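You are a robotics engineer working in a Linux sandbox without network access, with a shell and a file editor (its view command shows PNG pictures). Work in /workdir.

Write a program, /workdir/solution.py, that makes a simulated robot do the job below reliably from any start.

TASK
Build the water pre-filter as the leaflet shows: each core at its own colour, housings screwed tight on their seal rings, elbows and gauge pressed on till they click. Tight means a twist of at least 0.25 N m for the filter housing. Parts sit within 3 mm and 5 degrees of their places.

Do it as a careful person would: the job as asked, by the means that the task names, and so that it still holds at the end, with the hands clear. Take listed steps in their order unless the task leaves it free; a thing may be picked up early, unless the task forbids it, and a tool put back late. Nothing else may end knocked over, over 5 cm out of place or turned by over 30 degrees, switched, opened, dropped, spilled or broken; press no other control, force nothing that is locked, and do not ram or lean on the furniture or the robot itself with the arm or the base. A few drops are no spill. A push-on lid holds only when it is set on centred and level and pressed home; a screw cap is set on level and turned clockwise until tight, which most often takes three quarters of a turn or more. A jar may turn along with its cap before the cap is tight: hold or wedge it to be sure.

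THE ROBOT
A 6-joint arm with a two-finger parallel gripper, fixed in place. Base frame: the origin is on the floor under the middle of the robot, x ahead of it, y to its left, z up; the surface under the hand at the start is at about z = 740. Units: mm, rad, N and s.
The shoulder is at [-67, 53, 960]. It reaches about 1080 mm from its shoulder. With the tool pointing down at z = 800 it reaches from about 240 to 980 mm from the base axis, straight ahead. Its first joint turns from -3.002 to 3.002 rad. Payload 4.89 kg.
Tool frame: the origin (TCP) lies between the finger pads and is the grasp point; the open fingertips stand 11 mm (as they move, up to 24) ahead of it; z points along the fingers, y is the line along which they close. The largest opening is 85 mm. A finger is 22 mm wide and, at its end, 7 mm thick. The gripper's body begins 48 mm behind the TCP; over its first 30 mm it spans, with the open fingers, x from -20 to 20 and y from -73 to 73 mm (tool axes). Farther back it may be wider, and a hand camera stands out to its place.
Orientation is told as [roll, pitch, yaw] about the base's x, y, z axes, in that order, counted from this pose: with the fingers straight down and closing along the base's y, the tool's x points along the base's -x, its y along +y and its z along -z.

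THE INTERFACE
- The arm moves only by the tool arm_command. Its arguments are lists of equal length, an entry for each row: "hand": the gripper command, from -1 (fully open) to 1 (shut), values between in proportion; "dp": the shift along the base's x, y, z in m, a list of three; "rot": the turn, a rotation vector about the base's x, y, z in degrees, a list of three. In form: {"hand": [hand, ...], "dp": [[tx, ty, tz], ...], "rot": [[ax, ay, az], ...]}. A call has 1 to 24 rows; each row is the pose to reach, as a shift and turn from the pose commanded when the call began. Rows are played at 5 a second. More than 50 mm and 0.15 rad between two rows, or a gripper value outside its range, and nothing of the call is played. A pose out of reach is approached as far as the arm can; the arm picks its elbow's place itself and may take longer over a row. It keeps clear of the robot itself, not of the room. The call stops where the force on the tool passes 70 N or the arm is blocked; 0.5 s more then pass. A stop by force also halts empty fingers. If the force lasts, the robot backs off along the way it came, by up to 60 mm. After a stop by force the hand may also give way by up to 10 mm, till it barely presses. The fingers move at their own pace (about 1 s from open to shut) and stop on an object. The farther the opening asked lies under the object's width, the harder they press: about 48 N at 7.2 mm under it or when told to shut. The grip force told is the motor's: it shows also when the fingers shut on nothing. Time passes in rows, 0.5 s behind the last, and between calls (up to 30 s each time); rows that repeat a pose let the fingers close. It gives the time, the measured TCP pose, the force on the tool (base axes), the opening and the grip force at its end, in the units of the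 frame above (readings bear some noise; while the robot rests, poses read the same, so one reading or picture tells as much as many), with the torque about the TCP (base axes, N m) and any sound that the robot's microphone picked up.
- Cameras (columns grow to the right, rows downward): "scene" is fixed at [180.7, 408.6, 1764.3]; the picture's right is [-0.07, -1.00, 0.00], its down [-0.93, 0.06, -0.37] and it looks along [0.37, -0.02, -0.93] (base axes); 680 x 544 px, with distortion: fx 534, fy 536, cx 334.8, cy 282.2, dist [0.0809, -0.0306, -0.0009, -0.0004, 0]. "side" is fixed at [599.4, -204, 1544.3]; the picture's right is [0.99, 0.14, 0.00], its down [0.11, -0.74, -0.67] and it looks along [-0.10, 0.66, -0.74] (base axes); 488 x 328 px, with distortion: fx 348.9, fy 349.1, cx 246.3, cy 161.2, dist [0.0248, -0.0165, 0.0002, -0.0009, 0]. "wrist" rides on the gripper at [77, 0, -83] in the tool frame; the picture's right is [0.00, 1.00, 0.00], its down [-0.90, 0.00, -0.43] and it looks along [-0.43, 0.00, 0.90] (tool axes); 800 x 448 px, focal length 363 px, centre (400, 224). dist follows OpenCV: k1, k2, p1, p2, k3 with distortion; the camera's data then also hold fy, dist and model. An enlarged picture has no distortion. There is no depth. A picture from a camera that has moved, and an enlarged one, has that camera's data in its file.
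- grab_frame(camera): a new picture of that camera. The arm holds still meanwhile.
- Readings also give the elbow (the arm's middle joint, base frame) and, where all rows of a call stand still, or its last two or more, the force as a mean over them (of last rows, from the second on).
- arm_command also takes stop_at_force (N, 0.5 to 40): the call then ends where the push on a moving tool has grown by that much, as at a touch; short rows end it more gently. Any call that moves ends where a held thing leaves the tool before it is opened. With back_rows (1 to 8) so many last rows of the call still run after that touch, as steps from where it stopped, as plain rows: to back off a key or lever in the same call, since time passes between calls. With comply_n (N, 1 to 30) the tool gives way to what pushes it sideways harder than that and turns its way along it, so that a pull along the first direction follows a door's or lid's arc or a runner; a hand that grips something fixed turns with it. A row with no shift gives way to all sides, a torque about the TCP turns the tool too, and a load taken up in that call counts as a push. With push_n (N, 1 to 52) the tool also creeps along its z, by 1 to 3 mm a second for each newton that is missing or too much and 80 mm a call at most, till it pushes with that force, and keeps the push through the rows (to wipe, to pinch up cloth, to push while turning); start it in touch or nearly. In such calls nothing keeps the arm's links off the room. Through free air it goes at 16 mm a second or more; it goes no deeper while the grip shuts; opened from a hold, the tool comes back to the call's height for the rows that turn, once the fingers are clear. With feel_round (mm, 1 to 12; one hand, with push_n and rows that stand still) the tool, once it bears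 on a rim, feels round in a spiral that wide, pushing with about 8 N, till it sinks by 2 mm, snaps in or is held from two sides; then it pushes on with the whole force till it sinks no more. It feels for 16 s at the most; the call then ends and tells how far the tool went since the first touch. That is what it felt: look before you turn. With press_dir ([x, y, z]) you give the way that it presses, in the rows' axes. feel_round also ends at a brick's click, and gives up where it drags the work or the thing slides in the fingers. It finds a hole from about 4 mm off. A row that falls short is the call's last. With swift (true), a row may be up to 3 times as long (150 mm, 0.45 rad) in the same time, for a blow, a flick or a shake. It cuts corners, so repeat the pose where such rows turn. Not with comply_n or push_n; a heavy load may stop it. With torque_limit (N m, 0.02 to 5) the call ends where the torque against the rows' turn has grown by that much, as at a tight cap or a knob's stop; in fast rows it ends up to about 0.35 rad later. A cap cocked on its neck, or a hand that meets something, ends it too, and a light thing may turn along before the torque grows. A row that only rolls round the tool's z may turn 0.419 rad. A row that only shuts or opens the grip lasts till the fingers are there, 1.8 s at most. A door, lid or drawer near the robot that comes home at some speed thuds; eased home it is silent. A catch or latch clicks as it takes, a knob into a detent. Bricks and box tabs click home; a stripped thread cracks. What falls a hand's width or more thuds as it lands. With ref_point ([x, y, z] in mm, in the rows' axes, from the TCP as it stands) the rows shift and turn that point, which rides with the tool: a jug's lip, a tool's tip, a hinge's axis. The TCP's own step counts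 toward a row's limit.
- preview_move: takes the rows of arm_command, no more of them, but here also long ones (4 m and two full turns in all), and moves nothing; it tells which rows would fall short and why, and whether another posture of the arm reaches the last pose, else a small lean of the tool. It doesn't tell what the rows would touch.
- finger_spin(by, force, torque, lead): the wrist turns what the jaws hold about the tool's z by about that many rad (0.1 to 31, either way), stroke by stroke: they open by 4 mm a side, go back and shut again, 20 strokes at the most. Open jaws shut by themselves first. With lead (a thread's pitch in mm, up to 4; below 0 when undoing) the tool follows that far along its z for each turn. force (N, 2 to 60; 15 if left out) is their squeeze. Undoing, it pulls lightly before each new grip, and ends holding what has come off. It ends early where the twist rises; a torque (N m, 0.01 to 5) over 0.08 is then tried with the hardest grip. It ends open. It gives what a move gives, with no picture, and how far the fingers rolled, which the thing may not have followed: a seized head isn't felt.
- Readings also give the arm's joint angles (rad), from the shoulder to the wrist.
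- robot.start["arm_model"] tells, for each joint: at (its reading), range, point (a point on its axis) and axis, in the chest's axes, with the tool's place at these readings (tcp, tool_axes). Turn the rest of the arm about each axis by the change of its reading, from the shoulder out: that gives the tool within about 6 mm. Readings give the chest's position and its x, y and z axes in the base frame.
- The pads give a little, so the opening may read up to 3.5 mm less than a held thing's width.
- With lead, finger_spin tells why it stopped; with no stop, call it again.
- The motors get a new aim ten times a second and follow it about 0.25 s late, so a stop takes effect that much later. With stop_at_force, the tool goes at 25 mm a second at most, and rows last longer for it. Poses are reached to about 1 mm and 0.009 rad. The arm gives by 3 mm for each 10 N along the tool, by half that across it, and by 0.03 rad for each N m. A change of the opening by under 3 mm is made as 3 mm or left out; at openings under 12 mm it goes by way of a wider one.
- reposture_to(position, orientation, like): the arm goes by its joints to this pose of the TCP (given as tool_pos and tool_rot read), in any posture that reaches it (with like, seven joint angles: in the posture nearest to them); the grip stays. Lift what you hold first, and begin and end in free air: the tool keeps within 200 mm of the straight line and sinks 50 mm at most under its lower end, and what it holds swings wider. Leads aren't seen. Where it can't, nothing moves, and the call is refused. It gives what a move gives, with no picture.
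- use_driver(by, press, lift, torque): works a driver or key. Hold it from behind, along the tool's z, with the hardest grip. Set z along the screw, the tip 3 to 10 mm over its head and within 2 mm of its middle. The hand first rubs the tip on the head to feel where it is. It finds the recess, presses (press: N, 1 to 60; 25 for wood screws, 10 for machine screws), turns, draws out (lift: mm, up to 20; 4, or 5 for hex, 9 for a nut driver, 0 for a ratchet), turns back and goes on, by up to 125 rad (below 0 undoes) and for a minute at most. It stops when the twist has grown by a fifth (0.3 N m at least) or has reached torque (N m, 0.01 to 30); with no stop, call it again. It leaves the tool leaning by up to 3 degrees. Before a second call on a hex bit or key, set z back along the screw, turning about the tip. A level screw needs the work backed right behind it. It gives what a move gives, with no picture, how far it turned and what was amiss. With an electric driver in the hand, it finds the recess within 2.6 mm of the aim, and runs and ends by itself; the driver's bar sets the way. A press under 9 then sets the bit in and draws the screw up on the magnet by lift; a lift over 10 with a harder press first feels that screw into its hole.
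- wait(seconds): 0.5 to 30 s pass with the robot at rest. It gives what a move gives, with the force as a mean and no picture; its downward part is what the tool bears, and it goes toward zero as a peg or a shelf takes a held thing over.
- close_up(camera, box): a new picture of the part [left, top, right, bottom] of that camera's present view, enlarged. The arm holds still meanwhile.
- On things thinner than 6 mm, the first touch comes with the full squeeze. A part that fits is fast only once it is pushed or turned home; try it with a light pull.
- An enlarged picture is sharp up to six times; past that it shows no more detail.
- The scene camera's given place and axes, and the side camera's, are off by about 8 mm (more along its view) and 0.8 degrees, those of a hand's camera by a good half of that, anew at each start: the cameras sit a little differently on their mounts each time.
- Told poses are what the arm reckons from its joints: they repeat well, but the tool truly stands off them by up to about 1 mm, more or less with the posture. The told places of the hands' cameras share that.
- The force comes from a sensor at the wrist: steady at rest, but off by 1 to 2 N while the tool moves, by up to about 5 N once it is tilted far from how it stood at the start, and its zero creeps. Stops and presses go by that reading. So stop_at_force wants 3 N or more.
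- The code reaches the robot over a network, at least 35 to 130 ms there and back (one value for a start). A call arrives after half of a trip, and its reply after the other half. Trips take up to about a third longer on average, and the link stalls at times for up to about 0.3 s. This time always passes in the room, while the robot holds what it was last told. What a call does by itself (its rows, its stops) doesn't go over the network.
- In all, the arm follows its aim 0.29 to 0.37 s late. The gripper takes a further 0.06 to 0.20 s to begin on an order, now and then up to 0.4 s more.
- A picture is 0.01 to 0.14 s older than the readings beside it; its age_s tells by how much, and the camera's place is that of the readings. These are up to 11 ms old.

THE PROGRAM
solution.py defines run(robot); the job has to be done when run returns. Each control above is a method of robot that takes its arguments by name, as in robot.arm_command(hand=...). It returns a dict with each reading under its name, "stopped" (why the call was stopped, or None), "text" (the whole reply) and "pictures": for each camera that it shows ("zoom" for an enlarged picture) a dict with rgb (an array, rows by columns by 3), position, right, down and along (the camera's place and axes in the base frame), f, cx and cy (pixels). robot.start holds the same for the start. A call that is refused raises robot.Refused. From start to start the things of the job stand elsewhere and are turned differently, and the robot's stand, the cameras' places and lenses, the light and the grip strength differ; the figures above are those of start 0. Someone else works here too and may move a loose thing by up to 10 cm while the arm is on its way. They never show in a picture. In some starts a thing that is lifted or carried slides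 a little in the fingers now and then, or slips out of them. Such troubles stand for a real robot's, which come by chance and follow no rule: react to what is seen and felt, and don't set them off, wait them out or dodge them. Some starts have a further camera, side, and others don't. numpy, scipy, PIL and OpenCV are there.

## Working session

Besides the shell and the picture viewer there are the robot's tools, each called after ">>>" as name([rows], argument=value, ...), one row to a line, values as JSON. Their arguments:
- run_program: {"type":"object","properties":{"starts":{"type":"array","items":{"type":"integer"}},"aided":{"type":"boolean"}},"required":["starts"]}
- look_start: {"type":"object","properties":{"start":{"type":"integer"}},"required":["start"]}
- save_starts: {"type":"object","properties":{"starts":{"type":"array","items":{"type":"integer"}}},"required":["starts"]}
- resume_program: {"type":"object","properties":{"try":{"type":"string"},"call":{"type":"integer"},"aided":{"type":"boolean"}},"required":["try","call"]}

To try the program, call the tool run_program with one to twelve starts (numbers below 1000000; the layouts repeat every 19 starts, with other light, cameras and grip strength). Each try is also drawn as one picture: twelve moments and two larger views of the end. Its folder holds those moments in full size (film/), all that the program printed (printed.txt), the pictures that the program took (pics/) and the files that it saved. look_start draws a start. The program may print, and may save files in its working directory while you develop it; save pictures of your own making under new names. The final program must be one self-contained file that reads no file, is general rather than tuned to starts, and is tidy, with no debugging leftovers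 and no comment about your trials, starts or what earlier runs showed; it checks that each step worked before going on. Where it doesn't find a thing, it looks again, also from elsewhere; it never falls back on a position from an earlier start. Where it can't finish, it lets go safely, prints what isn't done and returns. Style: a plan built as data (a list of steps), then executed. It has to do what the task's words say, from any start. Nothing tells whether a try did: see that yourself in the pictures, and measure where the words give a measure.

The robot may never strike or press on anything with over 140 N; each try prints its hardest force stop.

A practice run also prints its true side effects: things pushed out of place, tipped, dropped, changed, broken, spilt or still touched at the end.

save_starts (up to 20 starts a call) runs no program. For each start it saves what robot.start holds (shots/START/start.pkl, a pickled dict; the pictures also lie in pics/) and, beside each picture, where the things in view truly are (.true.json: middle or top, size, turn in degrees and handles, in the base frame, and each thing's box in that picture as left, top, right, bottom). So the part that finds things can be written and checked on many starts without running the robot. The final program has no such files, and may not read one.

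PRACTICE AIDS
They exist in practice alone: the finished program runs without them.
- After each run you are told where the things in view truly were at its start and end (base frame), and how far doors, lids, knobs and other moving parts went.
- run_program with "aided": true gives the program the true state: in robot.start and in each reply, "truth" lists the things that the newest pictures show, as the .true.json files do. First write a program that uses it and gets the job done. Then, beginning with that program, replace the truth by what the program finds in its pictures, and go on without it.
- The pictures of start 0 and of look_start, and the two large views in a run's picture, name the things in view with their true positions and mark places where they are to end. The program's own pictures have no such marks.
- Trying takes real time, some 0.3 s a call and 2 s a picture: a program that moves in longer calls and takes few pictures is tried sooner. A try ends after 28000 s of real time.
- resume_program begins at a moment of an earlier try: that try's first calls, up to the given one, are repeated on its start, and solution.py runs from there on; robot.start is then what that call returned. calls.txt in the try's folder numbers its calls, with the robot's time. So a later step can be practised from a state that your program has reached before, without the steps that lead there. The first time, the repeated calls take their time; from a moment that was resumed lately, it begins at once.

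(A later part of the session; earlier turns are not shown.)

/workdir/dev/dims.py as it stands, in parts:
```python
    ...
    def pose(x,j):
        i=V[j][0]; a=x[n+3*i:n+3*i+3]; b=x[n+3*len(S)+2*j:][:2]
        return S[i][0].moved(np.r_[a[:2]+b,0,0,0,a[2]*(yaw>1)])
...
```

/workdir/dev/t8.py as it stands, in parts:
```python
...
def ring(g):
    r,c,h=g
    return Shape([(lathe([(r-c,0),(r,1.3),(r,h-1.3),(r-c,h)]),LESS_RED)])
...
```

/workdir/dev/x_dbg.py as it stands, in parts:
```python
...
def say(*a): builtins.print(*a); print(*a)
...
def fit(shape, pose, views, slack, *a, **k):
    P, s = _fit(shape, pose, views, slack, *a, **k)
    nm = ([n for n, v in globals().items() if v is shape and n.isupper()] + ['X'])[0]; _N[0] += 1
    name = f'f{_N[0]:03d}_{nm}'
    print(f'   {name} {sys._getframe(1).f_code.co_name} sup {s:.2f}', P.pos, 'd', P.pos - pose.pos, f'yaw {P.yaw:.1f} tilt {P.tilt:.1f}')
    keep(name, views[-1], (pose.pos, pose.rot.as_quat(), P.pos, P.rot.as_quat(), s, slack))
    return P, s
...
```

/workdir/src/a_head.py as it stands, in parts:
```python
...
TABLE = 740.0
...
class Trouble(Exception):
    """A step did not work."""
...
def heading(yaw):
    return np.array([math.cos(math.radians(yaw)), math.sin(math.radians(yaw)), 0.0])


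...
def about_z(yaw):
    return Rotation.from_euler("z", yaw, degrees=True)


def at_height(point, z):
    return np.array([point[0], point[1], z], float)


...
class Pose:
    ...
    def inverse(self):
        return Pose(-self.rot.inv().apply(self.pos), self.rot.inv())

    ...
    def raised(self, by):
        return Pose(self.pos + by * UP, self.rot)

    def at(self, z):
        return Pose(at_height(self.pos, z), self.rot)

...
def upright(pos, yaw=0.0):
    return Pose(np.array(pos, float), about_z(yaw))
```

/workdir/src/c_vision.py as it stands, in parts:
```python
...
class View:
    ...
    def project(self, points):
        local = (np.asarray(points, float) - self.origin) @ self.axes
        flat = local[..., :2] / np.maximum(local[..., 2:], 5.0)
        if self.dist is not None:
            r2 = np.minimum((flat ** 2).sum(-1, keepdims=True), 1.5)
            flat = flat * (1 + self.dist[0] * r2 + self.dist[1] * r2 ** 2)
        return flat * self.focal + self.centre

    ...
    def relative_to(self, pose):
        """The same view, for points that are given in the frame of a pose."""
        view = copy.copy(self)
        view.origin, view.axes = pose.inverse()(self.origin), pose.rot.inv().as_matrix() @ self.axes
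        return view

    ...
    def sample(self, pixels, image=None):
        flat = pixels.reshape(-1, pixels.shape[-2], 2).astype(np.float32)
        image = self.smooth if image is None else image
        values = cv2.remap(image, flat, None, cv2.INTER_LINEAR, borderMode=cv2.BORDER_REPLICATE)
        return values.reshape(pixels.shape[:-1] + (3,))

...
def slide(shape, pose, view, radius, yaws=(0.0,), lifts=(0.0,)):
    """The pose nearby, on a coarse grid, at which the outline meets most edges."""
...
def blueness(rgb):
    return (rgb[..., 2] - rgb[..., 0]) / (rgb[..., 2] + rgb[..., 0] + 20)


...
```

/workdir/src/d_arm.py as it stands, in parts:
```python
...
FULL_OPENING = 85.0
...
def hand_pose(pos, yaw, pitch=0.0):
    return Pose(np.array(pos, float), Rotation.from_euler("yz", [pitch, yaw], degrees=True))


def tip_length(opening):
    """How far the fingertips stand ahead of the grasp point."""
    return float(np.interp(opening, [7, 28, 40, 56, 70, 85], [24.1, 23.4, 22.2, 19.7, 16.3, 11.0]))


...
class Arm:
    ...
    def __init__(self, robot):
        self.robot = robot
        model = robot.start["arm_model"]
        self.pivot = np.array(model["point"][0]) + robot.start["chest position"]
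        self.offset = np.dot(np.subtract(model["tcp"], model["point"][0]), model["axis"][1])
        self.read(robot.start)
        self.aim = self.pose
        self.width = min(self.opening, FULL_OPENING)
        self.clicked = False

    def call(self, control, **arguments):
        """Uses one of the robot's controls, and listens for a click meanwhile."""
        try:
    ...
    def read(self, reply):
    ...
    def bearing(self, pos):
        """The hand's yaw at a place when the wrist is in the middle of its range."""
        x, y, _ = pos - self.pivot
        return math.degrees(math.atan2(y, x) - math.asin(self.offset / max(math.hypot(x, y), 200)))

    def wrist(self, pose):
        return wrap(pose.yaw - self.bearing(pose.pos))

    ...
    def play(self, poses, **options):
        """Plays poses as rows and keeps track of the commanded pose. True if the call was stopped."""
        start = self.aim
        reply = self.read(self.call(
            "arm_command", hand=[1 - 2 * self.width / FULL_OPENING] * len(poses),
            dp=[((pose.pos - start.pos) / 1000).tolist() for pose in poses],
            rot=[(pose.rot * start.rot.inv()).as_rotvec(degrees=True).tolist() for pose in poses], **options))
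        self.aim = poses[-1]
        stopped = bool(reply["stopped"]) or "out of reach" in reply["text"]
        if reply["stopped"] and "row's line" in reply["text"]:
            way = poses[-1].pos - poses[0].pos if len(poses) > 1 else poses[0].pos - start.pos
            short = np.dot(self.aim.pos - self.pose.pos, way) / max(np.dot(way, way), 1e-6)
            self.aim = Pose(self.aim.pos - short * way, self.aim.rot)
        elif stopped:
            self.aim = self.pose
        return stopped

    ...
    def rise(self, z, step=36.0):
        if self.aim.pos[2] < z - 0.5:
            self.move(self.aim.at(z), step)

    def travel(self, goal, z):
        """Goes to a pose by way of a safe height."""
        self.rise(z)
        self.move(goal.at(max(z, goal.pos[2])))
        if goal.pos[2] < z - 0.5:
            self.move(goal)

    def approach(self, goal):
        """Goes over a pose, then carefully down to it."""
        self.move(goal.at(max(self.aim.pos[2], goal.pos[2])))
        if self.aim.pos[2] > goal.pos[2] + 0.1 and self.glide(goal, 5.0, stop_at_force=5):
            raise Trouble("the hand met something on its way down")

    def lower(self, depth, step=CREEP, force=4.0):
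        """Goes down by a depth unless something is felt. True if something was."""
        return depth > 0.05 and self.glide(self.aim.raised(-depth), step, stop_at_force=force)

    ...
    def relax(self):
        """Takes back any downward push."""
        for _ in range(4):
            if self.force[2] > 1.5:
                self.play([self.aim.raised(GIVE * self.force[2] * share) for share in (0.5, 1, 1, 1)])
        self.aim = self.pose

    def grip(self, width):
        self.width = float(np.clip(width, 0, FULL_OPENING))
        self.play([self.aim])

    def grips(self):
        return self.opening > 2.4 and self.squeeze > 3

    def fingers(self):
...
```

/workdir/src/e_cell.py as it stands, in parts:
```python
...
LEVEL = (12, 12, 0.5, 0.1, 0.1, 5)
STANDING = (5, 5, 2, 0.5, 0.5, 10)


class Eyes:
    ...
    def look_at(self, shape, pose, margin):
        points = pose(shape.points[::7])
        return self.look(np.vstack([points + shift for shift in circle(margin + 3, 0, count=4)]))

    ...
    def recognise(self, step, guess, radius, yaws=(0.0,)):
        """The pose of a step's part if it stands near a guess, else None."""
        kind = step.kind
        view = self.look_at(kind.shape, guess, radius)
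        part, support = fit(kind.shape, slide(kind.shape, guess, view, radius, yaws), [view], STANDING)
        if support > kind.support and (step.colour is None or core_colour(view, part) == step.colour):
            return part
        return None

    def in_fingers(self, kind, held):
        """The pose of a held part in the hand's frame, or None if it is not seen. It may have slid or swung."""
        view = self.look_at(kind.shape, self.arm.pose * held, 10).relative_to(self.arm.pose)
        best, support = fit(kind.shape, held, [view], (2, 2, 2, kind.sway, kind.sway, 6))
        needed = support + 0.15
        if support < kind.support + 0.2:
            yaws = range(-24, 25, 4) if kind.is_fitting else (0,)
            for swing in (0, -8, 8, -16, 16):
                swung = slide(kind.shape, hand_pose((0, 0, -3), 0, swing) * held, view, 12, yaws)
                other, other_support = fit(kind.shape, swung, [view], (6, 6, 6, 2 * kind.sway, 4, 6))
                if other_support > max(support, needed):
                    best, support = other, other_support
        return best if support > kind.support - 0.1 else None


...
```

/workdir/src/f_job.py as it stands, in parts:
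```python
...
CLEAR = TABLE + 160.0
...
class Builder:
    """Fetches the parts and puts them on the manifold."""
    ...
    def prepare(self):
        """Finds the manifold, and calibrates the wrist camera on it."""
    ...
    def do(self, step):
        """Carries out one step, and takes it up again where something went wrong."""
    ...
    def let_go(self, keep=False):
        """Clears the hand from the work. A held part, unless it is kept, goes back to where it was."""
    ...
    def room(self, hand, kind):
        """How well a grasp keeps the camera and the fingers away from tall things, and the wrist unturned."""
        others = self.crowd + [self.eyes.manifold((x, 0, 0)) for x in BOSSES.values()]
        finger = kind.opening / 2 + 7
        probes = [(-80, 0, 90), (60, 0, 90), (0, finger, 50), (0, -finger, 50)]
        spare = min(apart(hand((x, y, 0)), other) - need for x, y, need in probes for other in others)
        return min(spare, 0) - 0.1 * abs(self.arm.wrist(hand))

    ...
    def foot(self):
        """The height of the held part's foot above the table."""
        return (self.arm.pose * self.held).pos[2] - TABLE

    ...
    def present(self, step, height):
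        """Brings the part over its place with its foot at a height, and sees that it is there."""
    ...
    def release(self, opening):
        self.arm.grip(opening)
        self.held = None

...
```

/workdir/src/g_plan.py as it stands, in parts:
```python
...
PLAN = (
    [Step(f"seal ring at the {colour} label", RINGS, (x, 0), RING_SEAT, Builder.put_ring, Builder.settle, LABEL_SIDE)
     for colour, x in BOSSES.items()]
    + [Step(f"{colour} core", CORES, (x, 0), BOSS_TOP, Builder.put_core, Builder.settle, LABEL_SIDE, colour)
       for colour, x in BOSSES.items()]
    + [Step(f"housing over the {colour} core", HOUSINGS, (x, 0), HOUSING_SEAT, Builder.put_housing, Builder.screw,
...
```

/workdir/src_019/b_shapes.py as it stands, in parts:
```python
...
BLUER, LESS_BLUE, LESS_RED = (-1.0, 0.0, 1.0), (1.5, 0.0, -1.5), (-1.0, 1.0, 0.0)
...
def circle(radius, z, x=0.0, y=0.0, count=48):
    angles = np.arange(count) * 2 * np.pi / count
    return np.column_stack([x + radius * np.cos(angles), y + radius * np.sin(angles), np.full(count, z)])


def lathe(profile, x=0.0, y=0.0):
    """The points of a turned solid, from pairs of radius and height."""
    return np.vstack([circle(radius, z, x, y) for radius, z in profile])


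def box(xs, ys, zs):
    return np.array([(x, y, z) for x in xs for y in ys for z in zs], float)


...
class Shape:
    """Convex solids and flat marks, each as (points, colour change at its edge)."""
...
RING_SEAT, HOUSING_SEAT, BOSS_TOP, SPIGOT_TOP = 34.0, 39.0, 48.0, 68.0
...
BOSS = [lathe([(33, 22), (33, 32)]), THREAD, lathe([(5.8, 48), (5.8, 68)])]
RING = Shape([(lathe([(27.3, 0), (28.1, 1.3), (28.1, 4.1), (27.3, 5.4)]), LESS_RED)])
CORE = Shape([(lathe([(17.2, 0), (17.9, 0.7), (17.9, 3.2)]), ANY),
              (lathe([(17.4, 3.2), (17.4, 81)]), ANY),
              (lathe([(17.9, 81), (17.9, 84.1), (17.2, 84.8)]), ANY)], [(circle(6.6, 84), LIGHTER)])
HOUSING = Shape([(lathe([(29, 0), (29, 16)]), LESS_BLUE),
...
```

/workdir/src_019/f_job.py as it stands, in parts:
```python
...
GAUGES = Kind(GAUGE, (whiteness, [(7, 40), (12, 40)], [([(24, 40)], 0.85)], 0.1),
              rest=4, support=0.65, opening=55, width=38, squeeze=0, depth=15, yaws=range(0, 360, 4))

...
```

```bash
cd /workdir && cat src/f_job.py src/g_plan.py
```

```text
# ---------------------------------------------------------------------------- parts and steps

@dataclass
class Kind:
    """How one kind of part is found and held."""
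    shape: Shape
    signature: tuple    # what makes it stand out in a picture, see spots()
    rest: float         # the height of its foot on its tray
    support: float      # the share of its outline that has to be seen
    opening: float      # of the fingers before the grip
    width: float        # of the part in the fingers
    squeeze: float      # the opening asked for in the grip
    depth: float        # how far the fingertips reach down from its top
    pusher: float = 0.0  # the opening at which the fingertips bear on its top
    aside: float = 0.0  # from its axis to the grasp point, along the closing line
    sway: float = 2.0   # how far a picture may correct its tilt in the fingers
    yaws: tuple = (0,)  # the turns at which to look for it

    @property
    def is_fitting(self):
        """Fittings face a certain way, and click home."""
        return len(self.yaws) > 1


RINGS = Kind(RING, (redness, [(26, 14)], [([(12, 14), (36, 14)], 0.6)], 0.03),
             rest=12, support=0.7, opening=18, width=6, squeeze=0, depth=3.4, pusher=49.5, aside=24.8)
CORES = Kind(CORE, (whiteness, [(10, 89), (14, 89)], [([(2, 89)], 0.5), ([(25, 89)], 0.6)], 0.04),
             rest=4, support=0.7, opening=56, width=36, squeeze=32, depth=30, pusher=18)
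HOUSINGS = Kind(HOUSING, (tint, [(18, 15), (18, 50), (18, 90)], [([(38, 15), (38, 90)], 0.55), ([(70, 50)], 0.75)], 0.02),
                rest=4, support=0.45, opening=76, width=56, squeeze=50, depth=24, sway=0.1)
ELBOWS = Kind(ELBOW, (whiteness, [(5, 30)], [([(26, 30)], 0.85)], 0.1),
              rest=4, support=0.75, opening=45, width=28, squeeze=0, depth=15, aside=5, yaws=range(0, 360, 12))
GAUGES = Kind(GAUGE, (whiteness, [(7, 40), (12, 40)], [([(24, 40)], 0.85)], 0.1),
              rest=4, support=0.65, opening=55, width=38, squeeze=0, depth=15, pusher=24, yaws=range(0, 360, 4))


@dataclass
class Step:
    """One part and its place. Turns are counted from the manifold's own yaw."""
    name: str
    kind: Kind
    place: tuple        # x and y on the manifold
    seat: float         # the height of its foot when it is home
    put_on: object      # the method of Builder that sets it there and lets go
    finish: object      # the method of Builder that makes sure that it is home
    hand_turns: tuple   # the hand's turns at which it has room there, the best first
    colour: str = None


@dataclass
class Progress:
    """How far the present step has got."""
    source: Pose = None     # where the part was taken from
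    hand_turn: float = 0.0  # the hand's turn over the manifold
    delivered: bool = False
    turned: float = 0.0     # how far a housing has been screwed,
    sunk: float = 0.0       # and how far it has gone down meanwhile
    bad_yaws: list = field(default_factory=list)    # the hand's yaws in grasps that failed


# ---------------------------------------------------------------------------- building

CLEAR = TABLE + 160.0
SURVEY_HEIGHT = TABLE + 340.0
LIFT = 40.0
ATTEMPTS = 6
CLICK_FORCE = 56.0
TIGHT = 0.25
PITCH = 3.0
FULL_TURN = 360 * (BOSS_TOP - HOUSING_SEAT) / PITCH
SCREWING_OPENING = 68.0
# Places to look from, as azimuth and radius relative to the manifold.
VIEWPOINTS = ((24, 70), (-24, 70), (22, -60), (-22, -60), (0, -120), (36, 20), (-32, -20), (24, 170), (-22, 150))


class Builder:
    """Fetches the parts and puts them on the manifold."""

    def __init__(self, robot):
        self.start_views = [View(picture) for picture in robot.start["pictures"].values()]
        self.arm = Arm(robot)
        self.eyes = Eyes(self.arm, robot.start["pictures"]["wrist"])
        self.viewpoints = list(VIEWPOINTS)
        self.crowd = []     # tall things near the part that was found last
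        self.held = None    # the pose of the held part in the hand's frame
        self.progress = Progress()

    def prepare(self):
        """Finds the manifold, and calibrates the wrist camera on it."""
        self.eyes.manifold = find_manifold(self.start_views)
        for _ in range(ATTEMPTS):
            if self.eyes.manifold is not None and self.eyes.calibrate():
                return
            self.search_manifold(None)
        raise Trouble("the wrist camera could not be calibrated on the manifold")

    def do(self, step):
        """Carries out one step, and takes it up again where something went wrong."""
        self.progress, self.arm.clicked = Progress(), False
        for attempt in range(ATTEMPTS):
            try:
                if attempt:
                    self.recover(step, afresh=attempt % 2 == 0)
                if not self.progress.delivered:
                    if self.held is None:
                        self.pick(step, self.find(step))
                    self.carry(step)
                    step.put_on(self, step)
                    self.progress.delivered = True
                step.finish(self, step)
                self.clear()
                self.eyes.mounted += step.kind.shape.placed(upright((*step.place, step.seat)))
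                return
            except Trouble:
                if attempt == ATTEMPTS - 1:
                    raise

    def recover(self, step, afresh):
        """Gets the hand clear, and finds out where the part is: in the fingers, in its place or elsewhere."""
        self.let_go(keep=self.holds(step.kind) and not afresh)
        self.viewpoints.append(self.viewpoints.pop(0))
        if self.progress.delivered:
            self.go_over(lambda: self.pushing_hand(step, 0).at(CLEAR + 25))
            self.progress.delivered = self.arm.clicked or self.progress.turned > 0 or self.seen_on(step) is not None

    def let_go(self, keep=False):
        """Clears the hand from the work. A held part, unless it is kept, goes back to where it was."""
        arm = self.arm
        arm.relax()
        if self.held is not None and arm.grips() and not arm.clicked:
            self.clear()
            if keep:
                return
            arm.approach(self.progress.source.raised(25) * self.held.inverse())
            arm.lower(45)
        self.release(arm.opening + 10 if arm.grips() else arm.width)
        self.clear()

    def clear(self):
        """Rises until the fingers, and what they hold, are above everything on the table."""
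        self.arm.rise(CLEAR + (25 if self.held is None else -self.held.pos[2]))

    def target(self, step, height):
        return self.eyes.manifold((*step.place, height))

    # ------------------------------------------------------------------------ finding

    def survey(self, bearing, radius):
        """A picture from high above the table."""
        height = SURVEY_HEIGHT - (0 if self.held is None else self.held.pos[2])
        self.arm.travel(hand_pose(at_height(radius * heading(bearing), height), bearing), height)
        return self.eyes.look()

    def search_manifold(self, last):
        """Looks for the manifold from high up: first in the direction of the hand, then to either side."""
        ahead = azimuth(self.arm.pose.pos)
        for turn in (0, -25, 25, -50, 50, -75):
            rough = find_manifold([self.survey(ahead + turn, 550)], last)
            if rough is not None:
                self.eyes.manifold = rough
                return
        raise Trouble("the manifold was not found")

    def on_manifold(self, point):
        x, y, _ = self.eyes.manifold.inverse()(point)
        return abs(x) < 165 and abs(y + 11) < 60

    def find(self, step):
        """Looks for the part from one viewpoint after another."""
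        kind, middle = step.kind, self.eyes.manifold.pos
        for viewpoint in list(self.viewpoints):
            view = self.survey(azimuth(middle) + viewpoint[0], min(apart(middle, (0, 0)) + viewpoint[1], 860))
            self.eyes.find_manifold_moved(view, 12)
            view = self.eyes.behind_mounted(view, self.eyes.manifold)
            found = [spot for spot in spots(view, kind.signature, 8) if not self.on_manifold(spot)]
            for spot in found[:5]:
                guess = upright(at_height(spot, TABLE + kind.rest))
                part = self.eyes.recognise(step, guess, 9 + kind.shape.height / 7, kind.yaws)
                if part is not None:
                    self.viewpoints.sort(key=lambda other: other != viewpoint)
                    self.crowd = [other for other in found[:3] + spots(view, CORES.signature, 3)
                                  if apart(other, part.pos) > 30]
                    return part
        raise Trouble("the part was not found")

    # ------------------------------------------------------------------------ picking

    def room(self, hand, kind):
        """How well a grasp keeps the camera and the fingers away from tall things, and the wrist unturned."""
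        others = self.crowd + [self.eyes.manifold((x, 0, 0)) for x in BOSSES.values()]
        finger = kind.opening / 2 + 7
        probes = [(-80, 0, 90), (60, 0, 90), (0, finger, 50), (0, -finger, 50)]
        spare = min(apart(hand((x, y, 0)), other) - need for x, y, need in probes for other in others)
        return min(spare, 0) - 0.1 * abs(self.arm.wrist(hand))

    def grasps(self, step, part):
        """Possible grasps of a part, the best first, as the hand's pose and its later turn over the manifold."""
        kind = step.kind
        z = part.pos[2] + kind.shape.height - kind.depth + tip_length(kind.width)
        if kind.is_fitting:
            for turn in step.hand_turns:
                skew = math.radians(abs(wrap(2 * turn)) / 2)
                aside = (19 * math.cos(skew) + 8.5 * math.sin(skew) - 9) / 2 * np.sign(math.cos(math.radians(turn)))
                yaw = part.yaw + turn
                yield hand_pose(at_height(part.pos + aside * (kind is ELBOWS) * heading(yaw + 90), z), yaw), turn
            return
        for pitch in range(0, -30, -3):
            hands = [hand_pose(at_height(part.pos + kind.aside * heading(yaw + 90), z), yaw, pitch)
                     for yaw in self.arm.bearing(part.pos) + np.arange(-120, 121, 15)]
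            for hand in sorted(hands, key=lambda hand: -self.room(hand, kind)):
                for turn in step.hand_turns:
                    yield hand, turn

    def grasp(self, step, part):
        """The first grasp that the arm can lift from, with the wrist in its range here and over the manifold."""
        arm = self.arm
        for bad_yaws in (self.progress.bad_yaws, []):
            for hand, turn in self.grasps(step, part):
                there = hand_pose(self.target(step, 0), self.eyes.manifold.yaw + turn)
                wrist = max(abs(arm.wrist(hand)), abs(arm.wrist(there))) + hand.tilt / 2
                fresh = all(abs(wrap(hand.yaw - yaw)) > 17 for yaw in bad_yaws)
                if fresh and wrist < WRIST_RANGE - 2 and arm.reaches(hand.raised(LIFT)):
                    return hand, turn
        raise Trouble("the part is out of reach")

    def pick(self, step, part):
        """Closes in on a part, looking at it anew on the way, and lifts it."""
        arm, kind = self.arm, step.kind
        arm.width = kind.opening
        part = upright(part.pos, part.yaw)
        hand, self.progress.hand_turn = self.grasp(step, part)
        grasp = part.inverse() * hand
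        arm.travel(hand.at(CLEAR + 25), CLEAR + 25)
        for radius, above in ((14, kind.depth + 15), (6, 0)):
            seen = self.eyes.recognise(step, part, radius)
            if seen is None:
                raise Trouble("the part is no longer where it was")
            self.progress.bad_yaws.append(hand.yaw)
            part = upright(seen.pos, seen.yaw if kind.is_fitting else part.yaw)
            arm.approach((part * grasp).raised(above))
        arm.grip(kind.squeeze)
        self.progress.source, self.held = part, arm.pose.inverse() * part
        self.check_grip(kind)
        arm.rise(arm.aim.pos[2] + LIFT, 8)
        self.clear()
        self.check_held(kind)

    def holds(self, kind):
        return self.arm.grips() and abs(self.arm.opening - kind.width) < 3.6

    def check_grip(self, kind):
        if not self.holds(kind):
            raise Trouble("the part is not in the fingers")

    def check_held(self, kind):
        """Sees how the part sits in the fingers now."""
        self.check_grip(kind)
        held = self.eyes.in_fingers(kind, self.held)
        if held is None:
            raise Trouble("the part is not seen in the fingers")
        self.held = held

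    # ------------------------------------------------------------------------ placing

    def foot(self):
        """The height of the held part's foot above the table."""
        return (self.arm.pose * self.held).pos[2] - TABLE

    def hand_over(self, step, height):
        """The hand's pose that holds the part upright over its place."""
        turn = 0.0 if step.kind.is_fitting else self.progress.hand_turn + self.held.yaw
        return upright(self.target(step, height), self.eyes.manifold.yaw + turn) * self.held.inverse()

    def look_past(self, kind):
        """A picture in which the held part is known to hide things."""
        view = self.eyes.look()
        return view if self.held is None else view.behind(kind.shape.placed(self.arm.pose * self.held))

    def go_over(self, hand, kind=None):
        """Goes to a pose of the hand that depends on the manifold, and follows the manifold if it has moved."""
        for _ in range(4):
            goal = hand()
            self.arm.move(hand_pose(goal.pos, goal.yaw))
            if self.held is not None:
                self.check_held(kind)
            if not self.eyes.follow_manifold(self.look_past(kind)):
                self.search_manifold(self.eyes.manifold)
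            elif apart(goal.pos, hand().pos) < 15:
                return
        raise Trouble("the manifold does not stay in its place")

    def carry(self, step):
        self.go_over(lambda: self.hand_over(step, CLEAR - TABLE), step.kind)

    def present(self, step, height):
        """Brings the part over its place with its foot at a height, and sees that it is there."""
        arm = self.arm
        for _ in range(3):
            arm.approach(self.hand_over(step, height))
            if step.kind is HOUSINGS:   # its clear rim can't be told from the ring right behind it
                self.check_grip(step.kind)
            else:
                self.check_held(step.kind)
            if not self.eyes.match_manifold(self.look_past(step.kind), self.eyes.manifold, 3):
                raise Trouble("the manifold is no longer where it was")
            goal = self.hand_over(step, height)
            if np.linalg.norm(goal.pos - arm.pose.pos) < 4:
                arm.centre(goal)
                return
        raise Trouble("the part could not be brought over its place")

    def slide_on(self, step):
        """Lowers the held part over its peg until it bears on its seat; it feels round where it catches."""
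        for _ in range(4):
            self.arm.lower(self.foot() - step.seat + 4)
            if self.foot() < step.seat + 4.5 or self.arm.clicked:
                return
            self.arm.feel_round()
        raise Trouble("the part does not slide onto its peg")

    def release(self, opening):
        self.arm.grip(opening)
        self.held = None

    def put_ring(self, step):
        arm = self.arm
        self.present(step, BOSS_TOP + 7)
        arm.lower(arm.pose.pos[2] - tip_length(0) - (TABLE + BOSS_TOP + 1.3))
        self.release(10)

    def put_core(self, step):
        self.present(step, SPIGOT_TOP + 6)
        self.slide_on(step)
        self.release(50)

    def put_housing(self, step):
        self.present(step, BOSS_TOP + 8)
        self.arm.lower(self.foot() - HOUSING_SEAT)
        self.release(SCREWING_OPENING)

    def put_fitting(self, step):
        self.present(step, NIPPLE_TOP + 7)
        self.slide_on(step)
        self.arm.press(CLICK_FORCE, 7)
        self.release(step.kind.opening)

    # ------------------------------------------------------------------------ finishing

    def pushing_hand(self, step, above):
        """The hand's pose with its fingertips over the top of the seated part."""
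        height = step.seat + step.kind.shape.height + tip_length(step.kind.pusher) + above
        return hand_pose(self.target(step, height), self.eyes.manifold.yaw + self.progress.hand_turn)

    def seen_on(self, step):
        """How the part sits relative to its place, seen from just above. None if it is not there."""
        eyes, shape = self.eyes, step.kind.shape
        seat = upright((*step.place, step.seat))
        self.arm.rise(self.pushing_hand(step, 35).pos[2], 10)
        eyes.match_manifold(eyes.look().behind(shape.placed(eyes.manifold * seat)), eyes.manifold, 5)
        place = eyes.manifold * seat
        view = eyes.look_at(shape, place, 12)
        if step.kind is RINGS:
            view = view.behind([eyes.manifold(THREAD + [*step.place, 0])])
        for lift in (0, 6, 12):
            part, support = fit(shape, place.raised(lift), [view], (2, 2, 6, 3, 3, 6), (4, 2.5, 1.2, 0.7))
            if support > step.kind.support - 0.1:
                return place.inverse() * part
        return None

    def is_home(self, step, part):
        if step.kind.is_fitting:
            return self.arm.clicked and (part is None or abs(part.yaw) < 5)
        return part is not None and np.linalg.norm(part.pos) < 3 and part.tilt < 5

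    def settle(self, step):
        """Checks that the part is home, and presses it down with the fingertips if it is not."""
        arm = self.arm
        part = self.seen_on(step)
        if part is not None and not self.is_home(step, part):
            above = max(part.pos[2], 0) + part.tilt / 2 + 5
            arm.grip(step.kind.pusher)
            arm.approach(self.pushing_hand(step, above))
            arm.lower(above + 2, CREEP / 2)
            if step.kind.is_fitting:
                arm.press(CLICK_FORCE, 7)
            part = self.seen_on(step)
        if not self.is_home(step, part):
            raise Trouble("the part does not sit home")

    def regrip(self, step, wrist=WRIST_RANGE - 1):
        """Takes the housing anew, with the wrist wound back."""
        arm = self.arm
        arm.grip(SCREWING_OPENING)
        arm.aim = arm.pose
        top = BOSS_TOP + HOUSING.height - PITCH * min(self.progress.turned, FULL_TURN) / 360
        middle = self.target(step, top - HOUSINGS.depth + tip_length(HOUSINGS.width))
        hand = hand_pose(middle, arm.bearing(middle) + wrist)
        if arm.pose.pos[2] > middle[2] + 15:
            arm.approach(hand)
        arm.move(hand)
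        arm.grip(HOUSINGS.squeeze)
        self.check_grip(HOUSINGS)

    def restart_thread(self, step):
        """Centres a housing that has missed its thread, lifts it above the thread's start and sets it on again."""
        self.progress.turned = self.progress.sunk = 0.0
        self.regrip(step, WRIST_RANGE - 91)
        self.regrip(step)
        self.arm.glide(self.arm.aim.raised(15), 1.0, stop_at_force=4)
        self.arm.lower(15)
        self.regrip(step)

    def stroke(self, angles, **options):
        """Turns the housing by some rows, and keeps count of how far it went. True if it was stopped."""
        arm, before = self.arm, self.arm.pose
        stopped = arm.turn(angles, **options)
        self.progress.turned += arm.wrist(before) - arm.wrist(arm.pose)
        self.progress.sunk += before.pos[2] - arm.pose.pos[2]
        return stopped

    def tighten(self):
        """Turns on by small steps, in which the pads may slip now and then. True once the twist is high enough."""
        twists = [0.0, 0.0]
        while len(twists) < 22 and self.arm.wrist(self.arm.aim) > 2 - WRIST_RANGE:
            self.stroke([0.75, 0.75, 0, 0])
            twists = sorted(twists + [self.arm.twist])
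            if twists[-2] > 2.2 * TIGHT or twists[-1] > 3.3 * TIGHT:
                break
        return twists[-2] > 1.6 * TIGHT or twists[-1] > 3.3 * TIGHT

    def screw(self, step):
        """Turns the housing clockwise, stroke by stroke, and more slowly towards the end, until it is tight."""
        arm, progress = self.arm, self.progress
        self.regrip(step)
        for _ in range(30):
            room, brisk = arm.wrist(arm.aim) + WRIST_RANGE, FULL_TURN - 100 - progress.turned
            if progress.turned > 300 and progress.sunk < 0.5 * PITCH * progress.turned / 360:
                self.restart_thread(step)
            elif room < 12:
                self.regrip(step)
            else:
                pace, room = (20, min(room, brisk)) if brisk > 25 else (5, room)
                count = min(math.ceil(room / pace), 24)
                if self.stroke([min(room / count, pace)] * count, push_n=8, torque_limit=0.3) and self.tighten():
                    break
        else:
            raise Trouble("the housing does not get tight")
        arm.grip(SCREWING_OPENING)
        arm.aim = arm.pose
        if progress.sunk < BOSS_TOP - HOUSING_SEAT - 3:
            raise Trouble("the housing binds before it is down")


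# ---------------------------------------------------------------------------- the plan

LABEL_SIDE = (90, 65, 115)
PLAN = (
    [Step(f"seal ring at the {colour} label", RINGS, (x, 0), RING_SEAT, Builder.put_ring, Builder.settle, LABEL_SIDE)
     for colour, x in BOSSES.items()]
    + [Step(f"{colour} core", CORES, (x, 0), BOSS_TOP, Builder.put_core, Builder.settle, LABEL_SIDE, colour)
       for colour, x in BOSSES.items()]
    + [Step(f"housing over the {colour} core", HOUSINGS, (x, 0), HOUSING_SEAT, Builder.put_housing, Builder.screw,
            LABEL_SIDE) for colour, x in BOSSES.items()]
    + [Step(name, kind, NIPPLES[port], NIPPLE_SEAT, Builder.put_fitting, Builder.settle, hand_turns)
       for name, kind, port, hand_turns in (("elbow at IN", ELBOWS, "IN", (0, 20, -20)),
                                            ("elbow at OUT", ELBOWS, "OUT", (180, 160, 200)),
                                            ("pressure gauge", GAUGES, "GAUGE", (65, 85, 45)))])


def run(robot):
    builder = Builder(robot)
    to_do = list(PLAN)
    try:
        builder.prepare()
        while to_do:
            builder.do(to_do[0])
            print("Done:", to_do.pop(0).name)
    except Trouble as trouble:
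        print(f"Stopped, as {trouble}. Not done: {', '.join(step.name for step in to_do)}.")
    try:
        builder.let_go()
        builder.arm.rise(SURVEY_HEIGHT)
    except Trouble as trouble:
        print(f"The hand is not clear, as {trouble}.")
```

```bash
cd /workdir && ls dev runs && cat dev/build.sh dev/x_dbg.py dev/t17.py dev/x_b.py dev/dg.sh dev/lib.py
```

```text
dev:
base.py
build.sh
dg.sh
dims.py
lib.py
m1.py
m2.py
m3.py
m4.py
m5.py
m6.py
mont.py
ov.py
t1.py
t10.py
t11.py
t12.py
t13.py
t14.py
t15.py
t16.py
t17.py
t2.py
t3.py
t4.py
t5.py
t6.py
t7.py
t8.py
t9.py
tk.py
x16.py
x_a.py
x_b.py
x_data.py
x_dbg.py

runs:
002_start16
003_start16
004_start16
004_start3
005_start16
006_start16
007_start16
008_start16
009_start16
010_start16
012_start13
012_start17
012_start5
012_start7
013_start17
013_start5
013_start7
014_start5
014_start7
015_start17
015_start7
016_start7
017_start16
017_start3
018_start16
018_start3
019_start17
019_start5
020_start40
020_start48
020_start52
021_start52
022_start52
023_start52
024_start39
024_start42
024_start49
024_start50
024_start51
024_start53
025_start51
#!/bin/bash
# build.sh [extra files...]
cd /workdir; cat src/[a-y]_*.py "$@" > solution.py; python -m py_compile solution.py


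# ======== DEV ONLY
import pickle, builtins, traceback, sys, time
_log = open('log.txt', 'w', buffering=1)
def say(*a): builtins.print(*a); print(*a)
def print(*a): builtins.print(*[round(x, 2) if isinstance(x, float) else x for x in a], file=_log)
np.set_printoptions(precision=2, suppress=True, linewidth=170)
_N = [0]; _B = [None]; _calls = [0]
def keep(name, view, extra=None):
    cv2.imwrite(name + '.png', view.rgb[:, :, ::-1].astype(np.uint8))
    d = {k: v for k, v in view.__dict__.items() if k not in ('rgb', 'smooth', 'told', 'cover')}
    d['told'] = (view.told.pos, view.told.rot.as_quat()); d['extra'] = extra; d['cov'] = np.packbits(view.cover)
    pickle.dump(d, open(name + '.vw', 'wb'))
_fit = fit
def fit(shape, pose, views, slack, *a, **k):
    P, s = _fit(shape, pose, views, slack, *a, **k)
    nm = ([n for n, v in globals().items() if v is shape and n.isupper()] + ['X'])[0]; _N[0] += 1
    name = f'f{_N[0]:03d}_{nm}'
    print(f'   {name} {sys._getframe(1).f_code.co_name} sup {s:.2f}', P.pos, 'd', P.pos - pose.pos, f'yaw {P.yaw:.1f} tilt {P.tilt:.1f}')
    keep(name, views[-1], (pose.pos, pose.rot.as_quat(), P.pos, P.rot.as_quat(), s, slack))
    return P, s
_ch = Builder.check_held
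def _check_held(self, kind):
    _ch(self, kind); print('  held', self.held.pos, self.held.rot.as_euler('xyz', degrees=True), 'op', self.arm.opening, self.arm.squeeze)
Builder.check_held = _check_held
_do = Builder.do
def _do2(self, step):
    _B[0] = self; print('==', step.name, 't', self.arm.reply['clock'], 'call', _calls[0]); _do(self, step)
Builder.do = _do2
_T = Trouble.__init__
def _T2(self, *a): _T(self, *a); print('!! TROUBLE', a, 'call', _calls[0])
Trouble.__init__ = _T2
_so = Builder.seen_on
def _so2(self, step):
    p = _so(self, step); print('  on', p and (p.pos, round(p.tilt, 1), round(p.yaw, 1)), 'click', self.arm.clicked); return p
Builder.seen_on = _so2
_rl = Builder.release
def _rl2(self, o):
    if self.held is not None: print('  release foot', self.foot(), 'F', self.arm.force)
    _rl(self, o)
Builder.release = _rl2
_tn = Arm.turn
def _tn2(self, a, **k):
    r = _tn(self, a, **k); p = _B[0].progress; print('screw', p.turned, p.sunk, 'before; now', self.twist, self.force); return r
Arm.turn = _tn2
_sc = Builder.screw
def _sc2(self, step):
    _sc(self, step); print('  screwed', self.progress.turned, self.progress.sunk)
for _s in PLAN:
    if _s.finish is _sc: _s.finish = _sc2
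class Spy:
    def __init__(s, r): s.r = r; s.start = r.start; s.Refused = r.Refused; s.last = None
    def __getattr__(s, n):
        def f(**k):
            o = getattr(s.r, n)(**k); _calls[0] += 1
            if o.get('pictures') and o.get('truth'): s.last = o.get('truth')
            if o.get('stopped') or o.get('heard'):
                print('  #', _calls[0], str(o.get('stopped'))[:70], 'heard', o.get('heard'), o.get('tool_pos'), 'F', o.get('ft_force'), 'op', o.get('opening'))
            return o
        return f
_run = run
def run(robot):
    try: (globals().get('xrun') or _run)(Spy(robot))
    except Exception: say(traceback.format_exc()[-900:])
exec(open('/workdir/dev/lib.py').read())
def clutter(view, ring, yaw):
    under = box(range(-18, 19, 3), [side * y for side in (-1, 1) for y in range(25, 42, 2)], [0])
    under = about_z(yaw).apply(under[np.linalg.norm(under, axis=1) > 31])
    ground, under = (blueness(view.sample(view.project(ring.pos + points))) for points in (circle(37, 0), under))
    return np.maximum(np.abs(under - np.median(ground)) - 0.04, 0).mean()
for run in sorted(glob.glob('runs/024_*')):
    s = int(run.split('start')[1]); ty = [t['yaw'] for t in truth(s) if t['name'] == 'seal ring'][0]
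    for f in sorted(glob.glob(run + '/f*_RING.vw')):
        e = pickle.load(open(f, 'rb'))['extra']
        if e[5][0] != 5: continue
        v = loadv(f[:-3]); G = Pose(e[0], Rotation.from_quat(e[1])); G = upright(G.pos)
        P, sup = fit(RING, G, [v], (12, 12, 12, 10, 10, 10), (5, 2.5, 1.2, .7, .7))
        line = f'{s} {f[-12:-8]} h{v.origin[2]-740:.0f} old {e[4]:.2f} new {sup:.2f} {P.pos - [0,0,740]} tilt {P.tilt:.1f}'
        if v.origin[2] > 1100: line += ' ' + ' '.join('%d' % (1000 * clutter(v, P, ty + a)) for a in range(-90, 90, 15))
        if s in (39, 49, 51) and int(f[-11:-8]) < 36 or s == 50 or s == 49: print(line)
def slat_direction(view, ring):
    lines = box(range(-30, 31, 3), (-15, 15), [0])
    return max(range(0, 180, 2), key=lambda yaw: warmth(view.sample(view.project(ring.pos + about_z(yaw).apply(lines)))).mean())
def xrun(robot):
    b = Builder(robot); _B[0] = b; arm = b.arm; b.prepare()
    step = PLAN[0]
    part = b.find(step)
    yaw = slat_direction(b.eyes.look_at(RING, part, 15), part)
    yaw = min((yaw, yaw + 180), key=lambda y: abs(wrap(y - 90 - arm.bearing(part.pos))))
    arm.width = 68
    hand = lambda above, op=56: hand_pose(at_height(part.pos, 740 + 7 + tip_length(op) + above), yaw)
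    arm.travel(hand(0).at(CLEAR + 25), CLEAR + 25)
    for above in (25, 0):
        part = b.eyes.recognise(step, upright(part.pos), 10); arm.approach(hand(above))
    say('at', arm.pose.pos, 'call', _calls[0])
    for w in (58, 55, 52, 49, 46):
        arm.grip(w); arm.play([arm.aim] * 2)
        say(w, arm.opening, arm.squeeze, arm.force)
        v = b.eyes.look_at(RING, part, 10); cv2.imwrite(f'x_{w}.png', v.rgb[:, :, ::-1].astype(np.uint8))
    arm.grip(68)
    v = b.eyes.look_at(RING, part, 10); cv2.imwrite(f'x_68.png', v.rgb[:, :, ::-1].astype(np.uint8))
#!/bin/bash
# digest of runs
cd /workdir
for d in runs/$1*; do echo "#### $d $(tail -1 $d/calls.txt | cut -c1-40)"; python - "$d" <<'PY'
import sys, re
out = []
for l in open(sys.argv[1] + '/log.txt'):
    l = l.rstrip()
    if l.startswith('   f') or l.startswith('screw') or l.startswith('  held') or l.startswith('Done'): continue
    if l.startswith('=='):
        out.append('\n' + ' '.join(l.split()[1:-4])[:22] + ' c' + l.split()[-1] + ':'); continue
    if l.startswith('  #'):
        if 'changed by as much' in l and 'heard None' in l: out.append('t'); continue
        if 'torque grew' in l and 'heard None' in l: out.append('q'); continue
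        if 'None heard snap' in l: out.append('snap' + l.split('F')[1].split(']')[0].split(',')[-1]); continue
    l = re.sub(r'array|[\(\)]| F \[.*\]$| click False', '', l) if not l.startswith('  #') else l
    out.append(re.sub(r'\s+', ' ', l).strip().replace('release foot', 'rel'))
print(' '.join(out).strip())
PY
done
import glob,pickle,json,sys,time
for _f in sorted(glob.glob('/workdir/src/[a-y]_*.py')):
    exec(compile(open(_f).read(),_f,'exec'))
np.set_printoptions(precision=2, suppress=True, linewidth=170)
def load(n):
    d = pickle.load(open(n + '.pkl', 'rb')); d['rgb'] = cv2.imread(n + '.png')[:, :, ::-1].copy(); return d
def draw(view, items, k=1):
    im=cv2.resize(view.rgb[:,:,::-1].astype(np.uint8),None,fx=k,fy=k,interpolation=cv2.INTER_CUBIC)
    for shape,pose,col in items:
        P,N,C=contour(shape,pose,view)
        if len(P):
          for u in view.project(pose(P)): cv2.circle(im,tuple(np.round(((u+.5)*k-.5)*16).astype(int)),12,col,-1,cv2.LINE_AA,4)
    return im
def tile(ims,cols,out,sc=1):
    h=max(i.shape[0] for i in ims); w=max(i.shape[1] for i in ims); L=[]
    for i in ims:
        c=np.zeros((h,w,3),np.uint8); c[:i.shape[0],:i.shape[1]]=i; L.append(cv2.resize(c,None,fx=sc,fy=sc,interpolation=cv2.INTER_AREA) if sc!=1 else c)
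    while len(L)%cols: L.append(np.zeros_like(L[0]))
    cv2.imwrite(out,np.vstack([np.hstack(L[i:i+cols]) for i in range(0,len(L),cols)]))
def label(im,t):
    cv2.putText(im,t,(4,16),0,.55,(0,0,0),3); cv2.putText(im,t,(4,16),0,.55,(0,255,255),1); return im
def truth(s):
    T={}
    for k in (s%19,s%19+19):
      for c in ('scene','side','wrist'):
        for t in json.load(open(f'/workdir/shots/{k}/pics/000_{c}.true.json'))['things']: T[(t['name'],tuple(t['centre']))]=t
    return list(T.values())
def loadj(n):
    d = json.load(open(n + '.json')); d['rgb'] = cv2.imread(n + '.png')[:, :, ::-1].copy(); return d
def loadv(n):
    v=View.__new__(View); d=pickle.load(open(n+'.vw','rb')); v.__dict__.update(d)
    v.told=Pose(d['told'][0],Rotation.from_quat(d['told'][1]))
    v.rgb=cv2.imread(n+'.png')[:,:,::-1].astype(np.float32); v.smooth=cv2.GaussianBlur(v.rgb,(0,0),.8)
    if 'hiders' in d: v.cover=np.zeros(v.rgb.shape[:2],np.uint8); v=v.behind(d['hiders'])
    if 'cov' in d: v.cover=np.unpackbits(d['cov'])[:v.rgb.shape[0]*v.rgb.shape[1]].reshape(v.rgb.shape[:2])
    return v
def outline(im,view,solids,col=(0,255,0)):
    for P in solids: cv2.polylines(im,[cv2.convexHull(np.clip(view.project(P),-5000,5000).round().astype(np.int32))],True,col,1)
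    return im
```

View /workdir/start0/pics/000_scene.png

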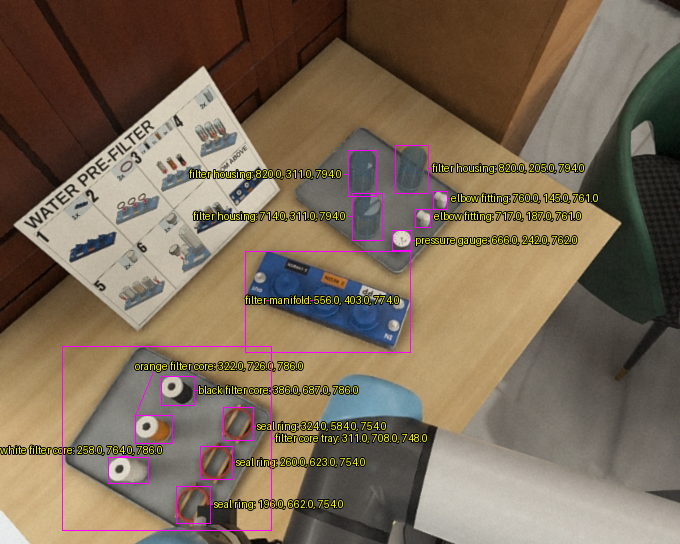

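```bash
cd /workdir && rm -rf src_025 && cp -r src src_025 && python - <<'EOF'
import re
def sub(path, old, new, count=1):
    s = open(path).read()
    assert s.count(old) >= 1, (path, old)
    if count == 1: assert s.count(old) == 1, (path, old, s.count(old))
    open(path, 'w').write(s.replace(old, new))

sub('src/b_shapes.py', '''RING = Shape([(lathe([(27.3, 0), (28.1, 1.3), (28.1, 4.1), (27.3, 5.4)]), LESS_RED)])
''', '''RING = Shape([(lathe([(27.3, 0), (28.1, 1.3), (28.1, 4.1), (27.3, 5.4)]), LESS_RED)])
SQUEEZED_WIDTH = 52.0
SQUEEZED_RING = Shape([(RING.points * [1, SQUEEZED_WIDTH / 56.2, 1], LESS_RED)])
''')

sub('src/d_arm.py', '''        self.clicked = False

''', '''        self.clicked = False
        self.soft = False   # whether the fingers hold something that is too soft to be felt

''')
sub('src/d_arm.py', '''        self.aim = poses[-1]
        stopped''', '''        self.aim = poses[-1]
        self.soft &= "left the tool" not in reply["text"]
        stopped''')
sub('src/d_arm.py', '''    def grip(self, width):
        self.width = float(np.clip(width, 0, FULL_OPENING))
        self.play([self.aim])

    def grips(self):
        return self.opening > 2.4 and self.squeeze > 3
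''', '''    def grip(self, width, soft=False):
        self.width, self.soft = float(np.clip(width, 0, FULL_OPENING)), soft
        self.play([self.aim])

    def grips(self):
        return self.soft or self.opening > 2.4 and self.squeeze > 3
''')

sub('src/e_cell.py', '''STANDING = (5, 5, 2, 0.5, 0.5, 10)
''', '''STANDING = (5, 5, 2, 0.5, 0.5, 10)
ANYHOW = (12, 12, 12, 10, 10, 10)
''')
sub('src/e_cell.py', '''        view = self.look_at(kind.shape, guess, radius)
        part, support = fit(kind.shape, slide(kind.shape, guess, view, radius, yaws), [view], STANDING)
''', '''        self.view = view = self.look_at(kind.shape, guess, radius)
        part = slide(kind.shape, guess, view, radius, yaws)
        if kind.soft:
            part, support = fit(kind.shape, part, [view], ANYHOW, (5, 2.5, 1.2, 0.7, 0.7))
        else:
            part, support = fit(kind.shape, part, [view], STANDING)
''')
sub('src/e_cell.py', '''        view = self.look_at(kind.shape, self.arm.pose * held, 10).relative_to(self.arm.pose)
        best, support = fit(kind.shape, held, [view], (2, 2, 2, kind.sway, kind.sway, 6))''',
'''        shape = SQUEEZED_RING if kind.soft else kind.shape
        view = self.look_at(shape, self.arm.pose * held, 10).relative_to(self.arm.pose)
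        best, support = fit(shape, held, [view], (2, 2, 2, kind.sway, kind.sway, 0.1 if kind.soft else 6))''')
sub('src/e_cell.py', '''                swung = slide(kind.shape, hand_pose((0, 0, -3), 0, swing) * held, view, 12, yaws)
                other, other_support = fit(kind.shape, swung, [view], (6, 6, 6, 2 * kind.sway, 4, 6))''',
'''                swung = slide(shape, hand_pose((0, 0, -3), 0, swing) * held, view, 12, yaws)
                other, other_support = fit(shape, swung, [view], (6, 6, 6, 2 * kind.sway, 4, 0.1 if kind.soft else 6))''')
open('src/e_cell.py', 'a').write('''

def clutter(view, ring, yaw):
    """How much other than bare ground lies beside a ring, where the fingers of a hand at some yaw come down."""
    under = box(range(-18, 19, 3), [side * y for side in (-1, 1) for y in range(25, 42, 2)], [0])
    under = about_z(yaw).apply(under[np.linalg.norm(under, axis=1) > 31])
    ground, under = (blueness(view.sample(view.project(ring.pos + points))) for points in (circle(37, 0), under))
    return np.maximum(np.abs(under - np.median(ground)) - 0.04, 0).mean()
''')

sub('src/f_job.py', '''    aside: float = 0.0  # from its axis to the grasp point, along the closing line
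''', '''    soft: bool = False  # whether it gives in the grip
''')
sub('src/f_job.py', '''opening=18, width=6, squeeze=0, depth=3.4, pusher=49.5, aside=24.8)''',
 '''opening=64, width=SQUEEZED_WIDTH, squeeze=SQUEEZED_WIDTH, depth=10.4,
             pusher=49.5, soft=True)''')
sub('src/f_job.py', '''depth=15, aside=5, yaws''', '''depth=15, yaws''')
sub('src/f_job.py', '''        return min(spare, 0) - 0.1 * abs(self.arm.wrist(hand))
''', '''        return min(spare, 0) - 0.1 * abs(self.arm.wrist(hand))

    def footing(self, hand, ring):
        """How well a grasp of a ring finds bare ground for the fingertips, and takes it where it is level."""
        slope = abs(np.dot(ring.axis, heading(hand.yaw + 90)))
        return -4000 * clutter(self.eyes.view, ring, hand.yaw) - 1000 * max(slope - 0.05, 0)
''')
sub('src/f_job.py', '''            hands = [hand_pose(at_height(part.pos + kind.aside * heading(yaw + 90), z), yaw, pitch)
                     for yaw in self.arm.bearing(part.pos) + np.arange(-120, 121, 15)]
            for hand in sorted(hands, key=lambda hand: -self.room(hand, kind)):''',
'''            hands = [hand_pose(at_height(part.pos, z), yaw, pitch)
                     for yaw in self.arm.bearing(part.pos) + np.arange(-150, 151, 10)]
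            hands.sort(key=lambda hand: -self.room(hand, kind) - (self.footing(hand, part) if kind.soft else 0))
            for hand in hands:''')
sub('src/f_job.py', '''        part = upright(part.pos, part.yaw)
        hand, self.progress.hand_turn = self.grasp(step, part)
        grasp = part.inverse() * hand
        arm.travel(hand.at(CLEAR + 25), CLEAR + 25)
        for radius, above in ((14, kind.depth + 15), (6, 0)):
            seen = self.eyes.recognise(step, part, radius)
            if seen is None:
                raise Trouble("the part is no longer where it was")
            self.progress.bad_yaws.append(hand.yaw)
            part = upright(seen.pos, seen.yaw if kind.is_fitting else part.yaw)
            arm.approach((part * grasp).raised(above))
        arm.grip(kind.squeeze)
''', '''        hand, self.progress.hand_turn = self.grasp(step, part)
        grasp = upright(part.pos, part.yaw if kind.is_fitting else hand.yaw).inverse() * hand
        arm.travel(hand.at(CLEAR + 25), CLEAR + 25)
        for radius, above in ((14, kind.depth + 15), (6, 7 * kind.soft)):
            part = self.eyes.recognise(step, part, radius)
            if part is None:
                raise Trouble("the part is no longer where it was")
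            self.progress.bad_yaws.append(hand.yaw)
            place = upright(part.pos, part.yaw if kind.is_fitting else hand.yaw)
            part = Pose(part.pos, part.lean * place.rot) if part.tilt > 3 and kind.soft else place
            arm.approach((place * grasp).raised(above))
        if kind.soft:   # feel for the ground, and leave room for the fingertips to come forward as they close
            arm.lower(10.5)
            arm.relax()
            arm.rise(arm.aim.pos[2] + 3.5, 2)
        arm.grip(kind.squeeze, kind.soft)
''')
sub('src/f_job.py', '''        arm = self.arm
        self.present(step, BOSS_TOP + 7)
        arm.lower(arm.pose.pos[2] - tip_length(0) - (TABLE + BOSS_TOP + 1.3))
        self.release(10)
''', '''        self.present(step, BOSS_TOP + 7)
        self.arm.lower(self.foot() - BOSS_TOP - 0.5)
        self.release(60)
''')
EOF
cat > dev/x_r.py <<'EOF'
def xrun(robot):
    b = Builder(robot); _B[0] = b; b.prepare()
    for step in PLAN[:3]:
        try: b.do(step)
        except Trouble as t: say('fail', t); break
    b.let_go()
EOF
dev/build.sh dev/x_dbg.py dev/x_r.py
```

```text
(no output)
```

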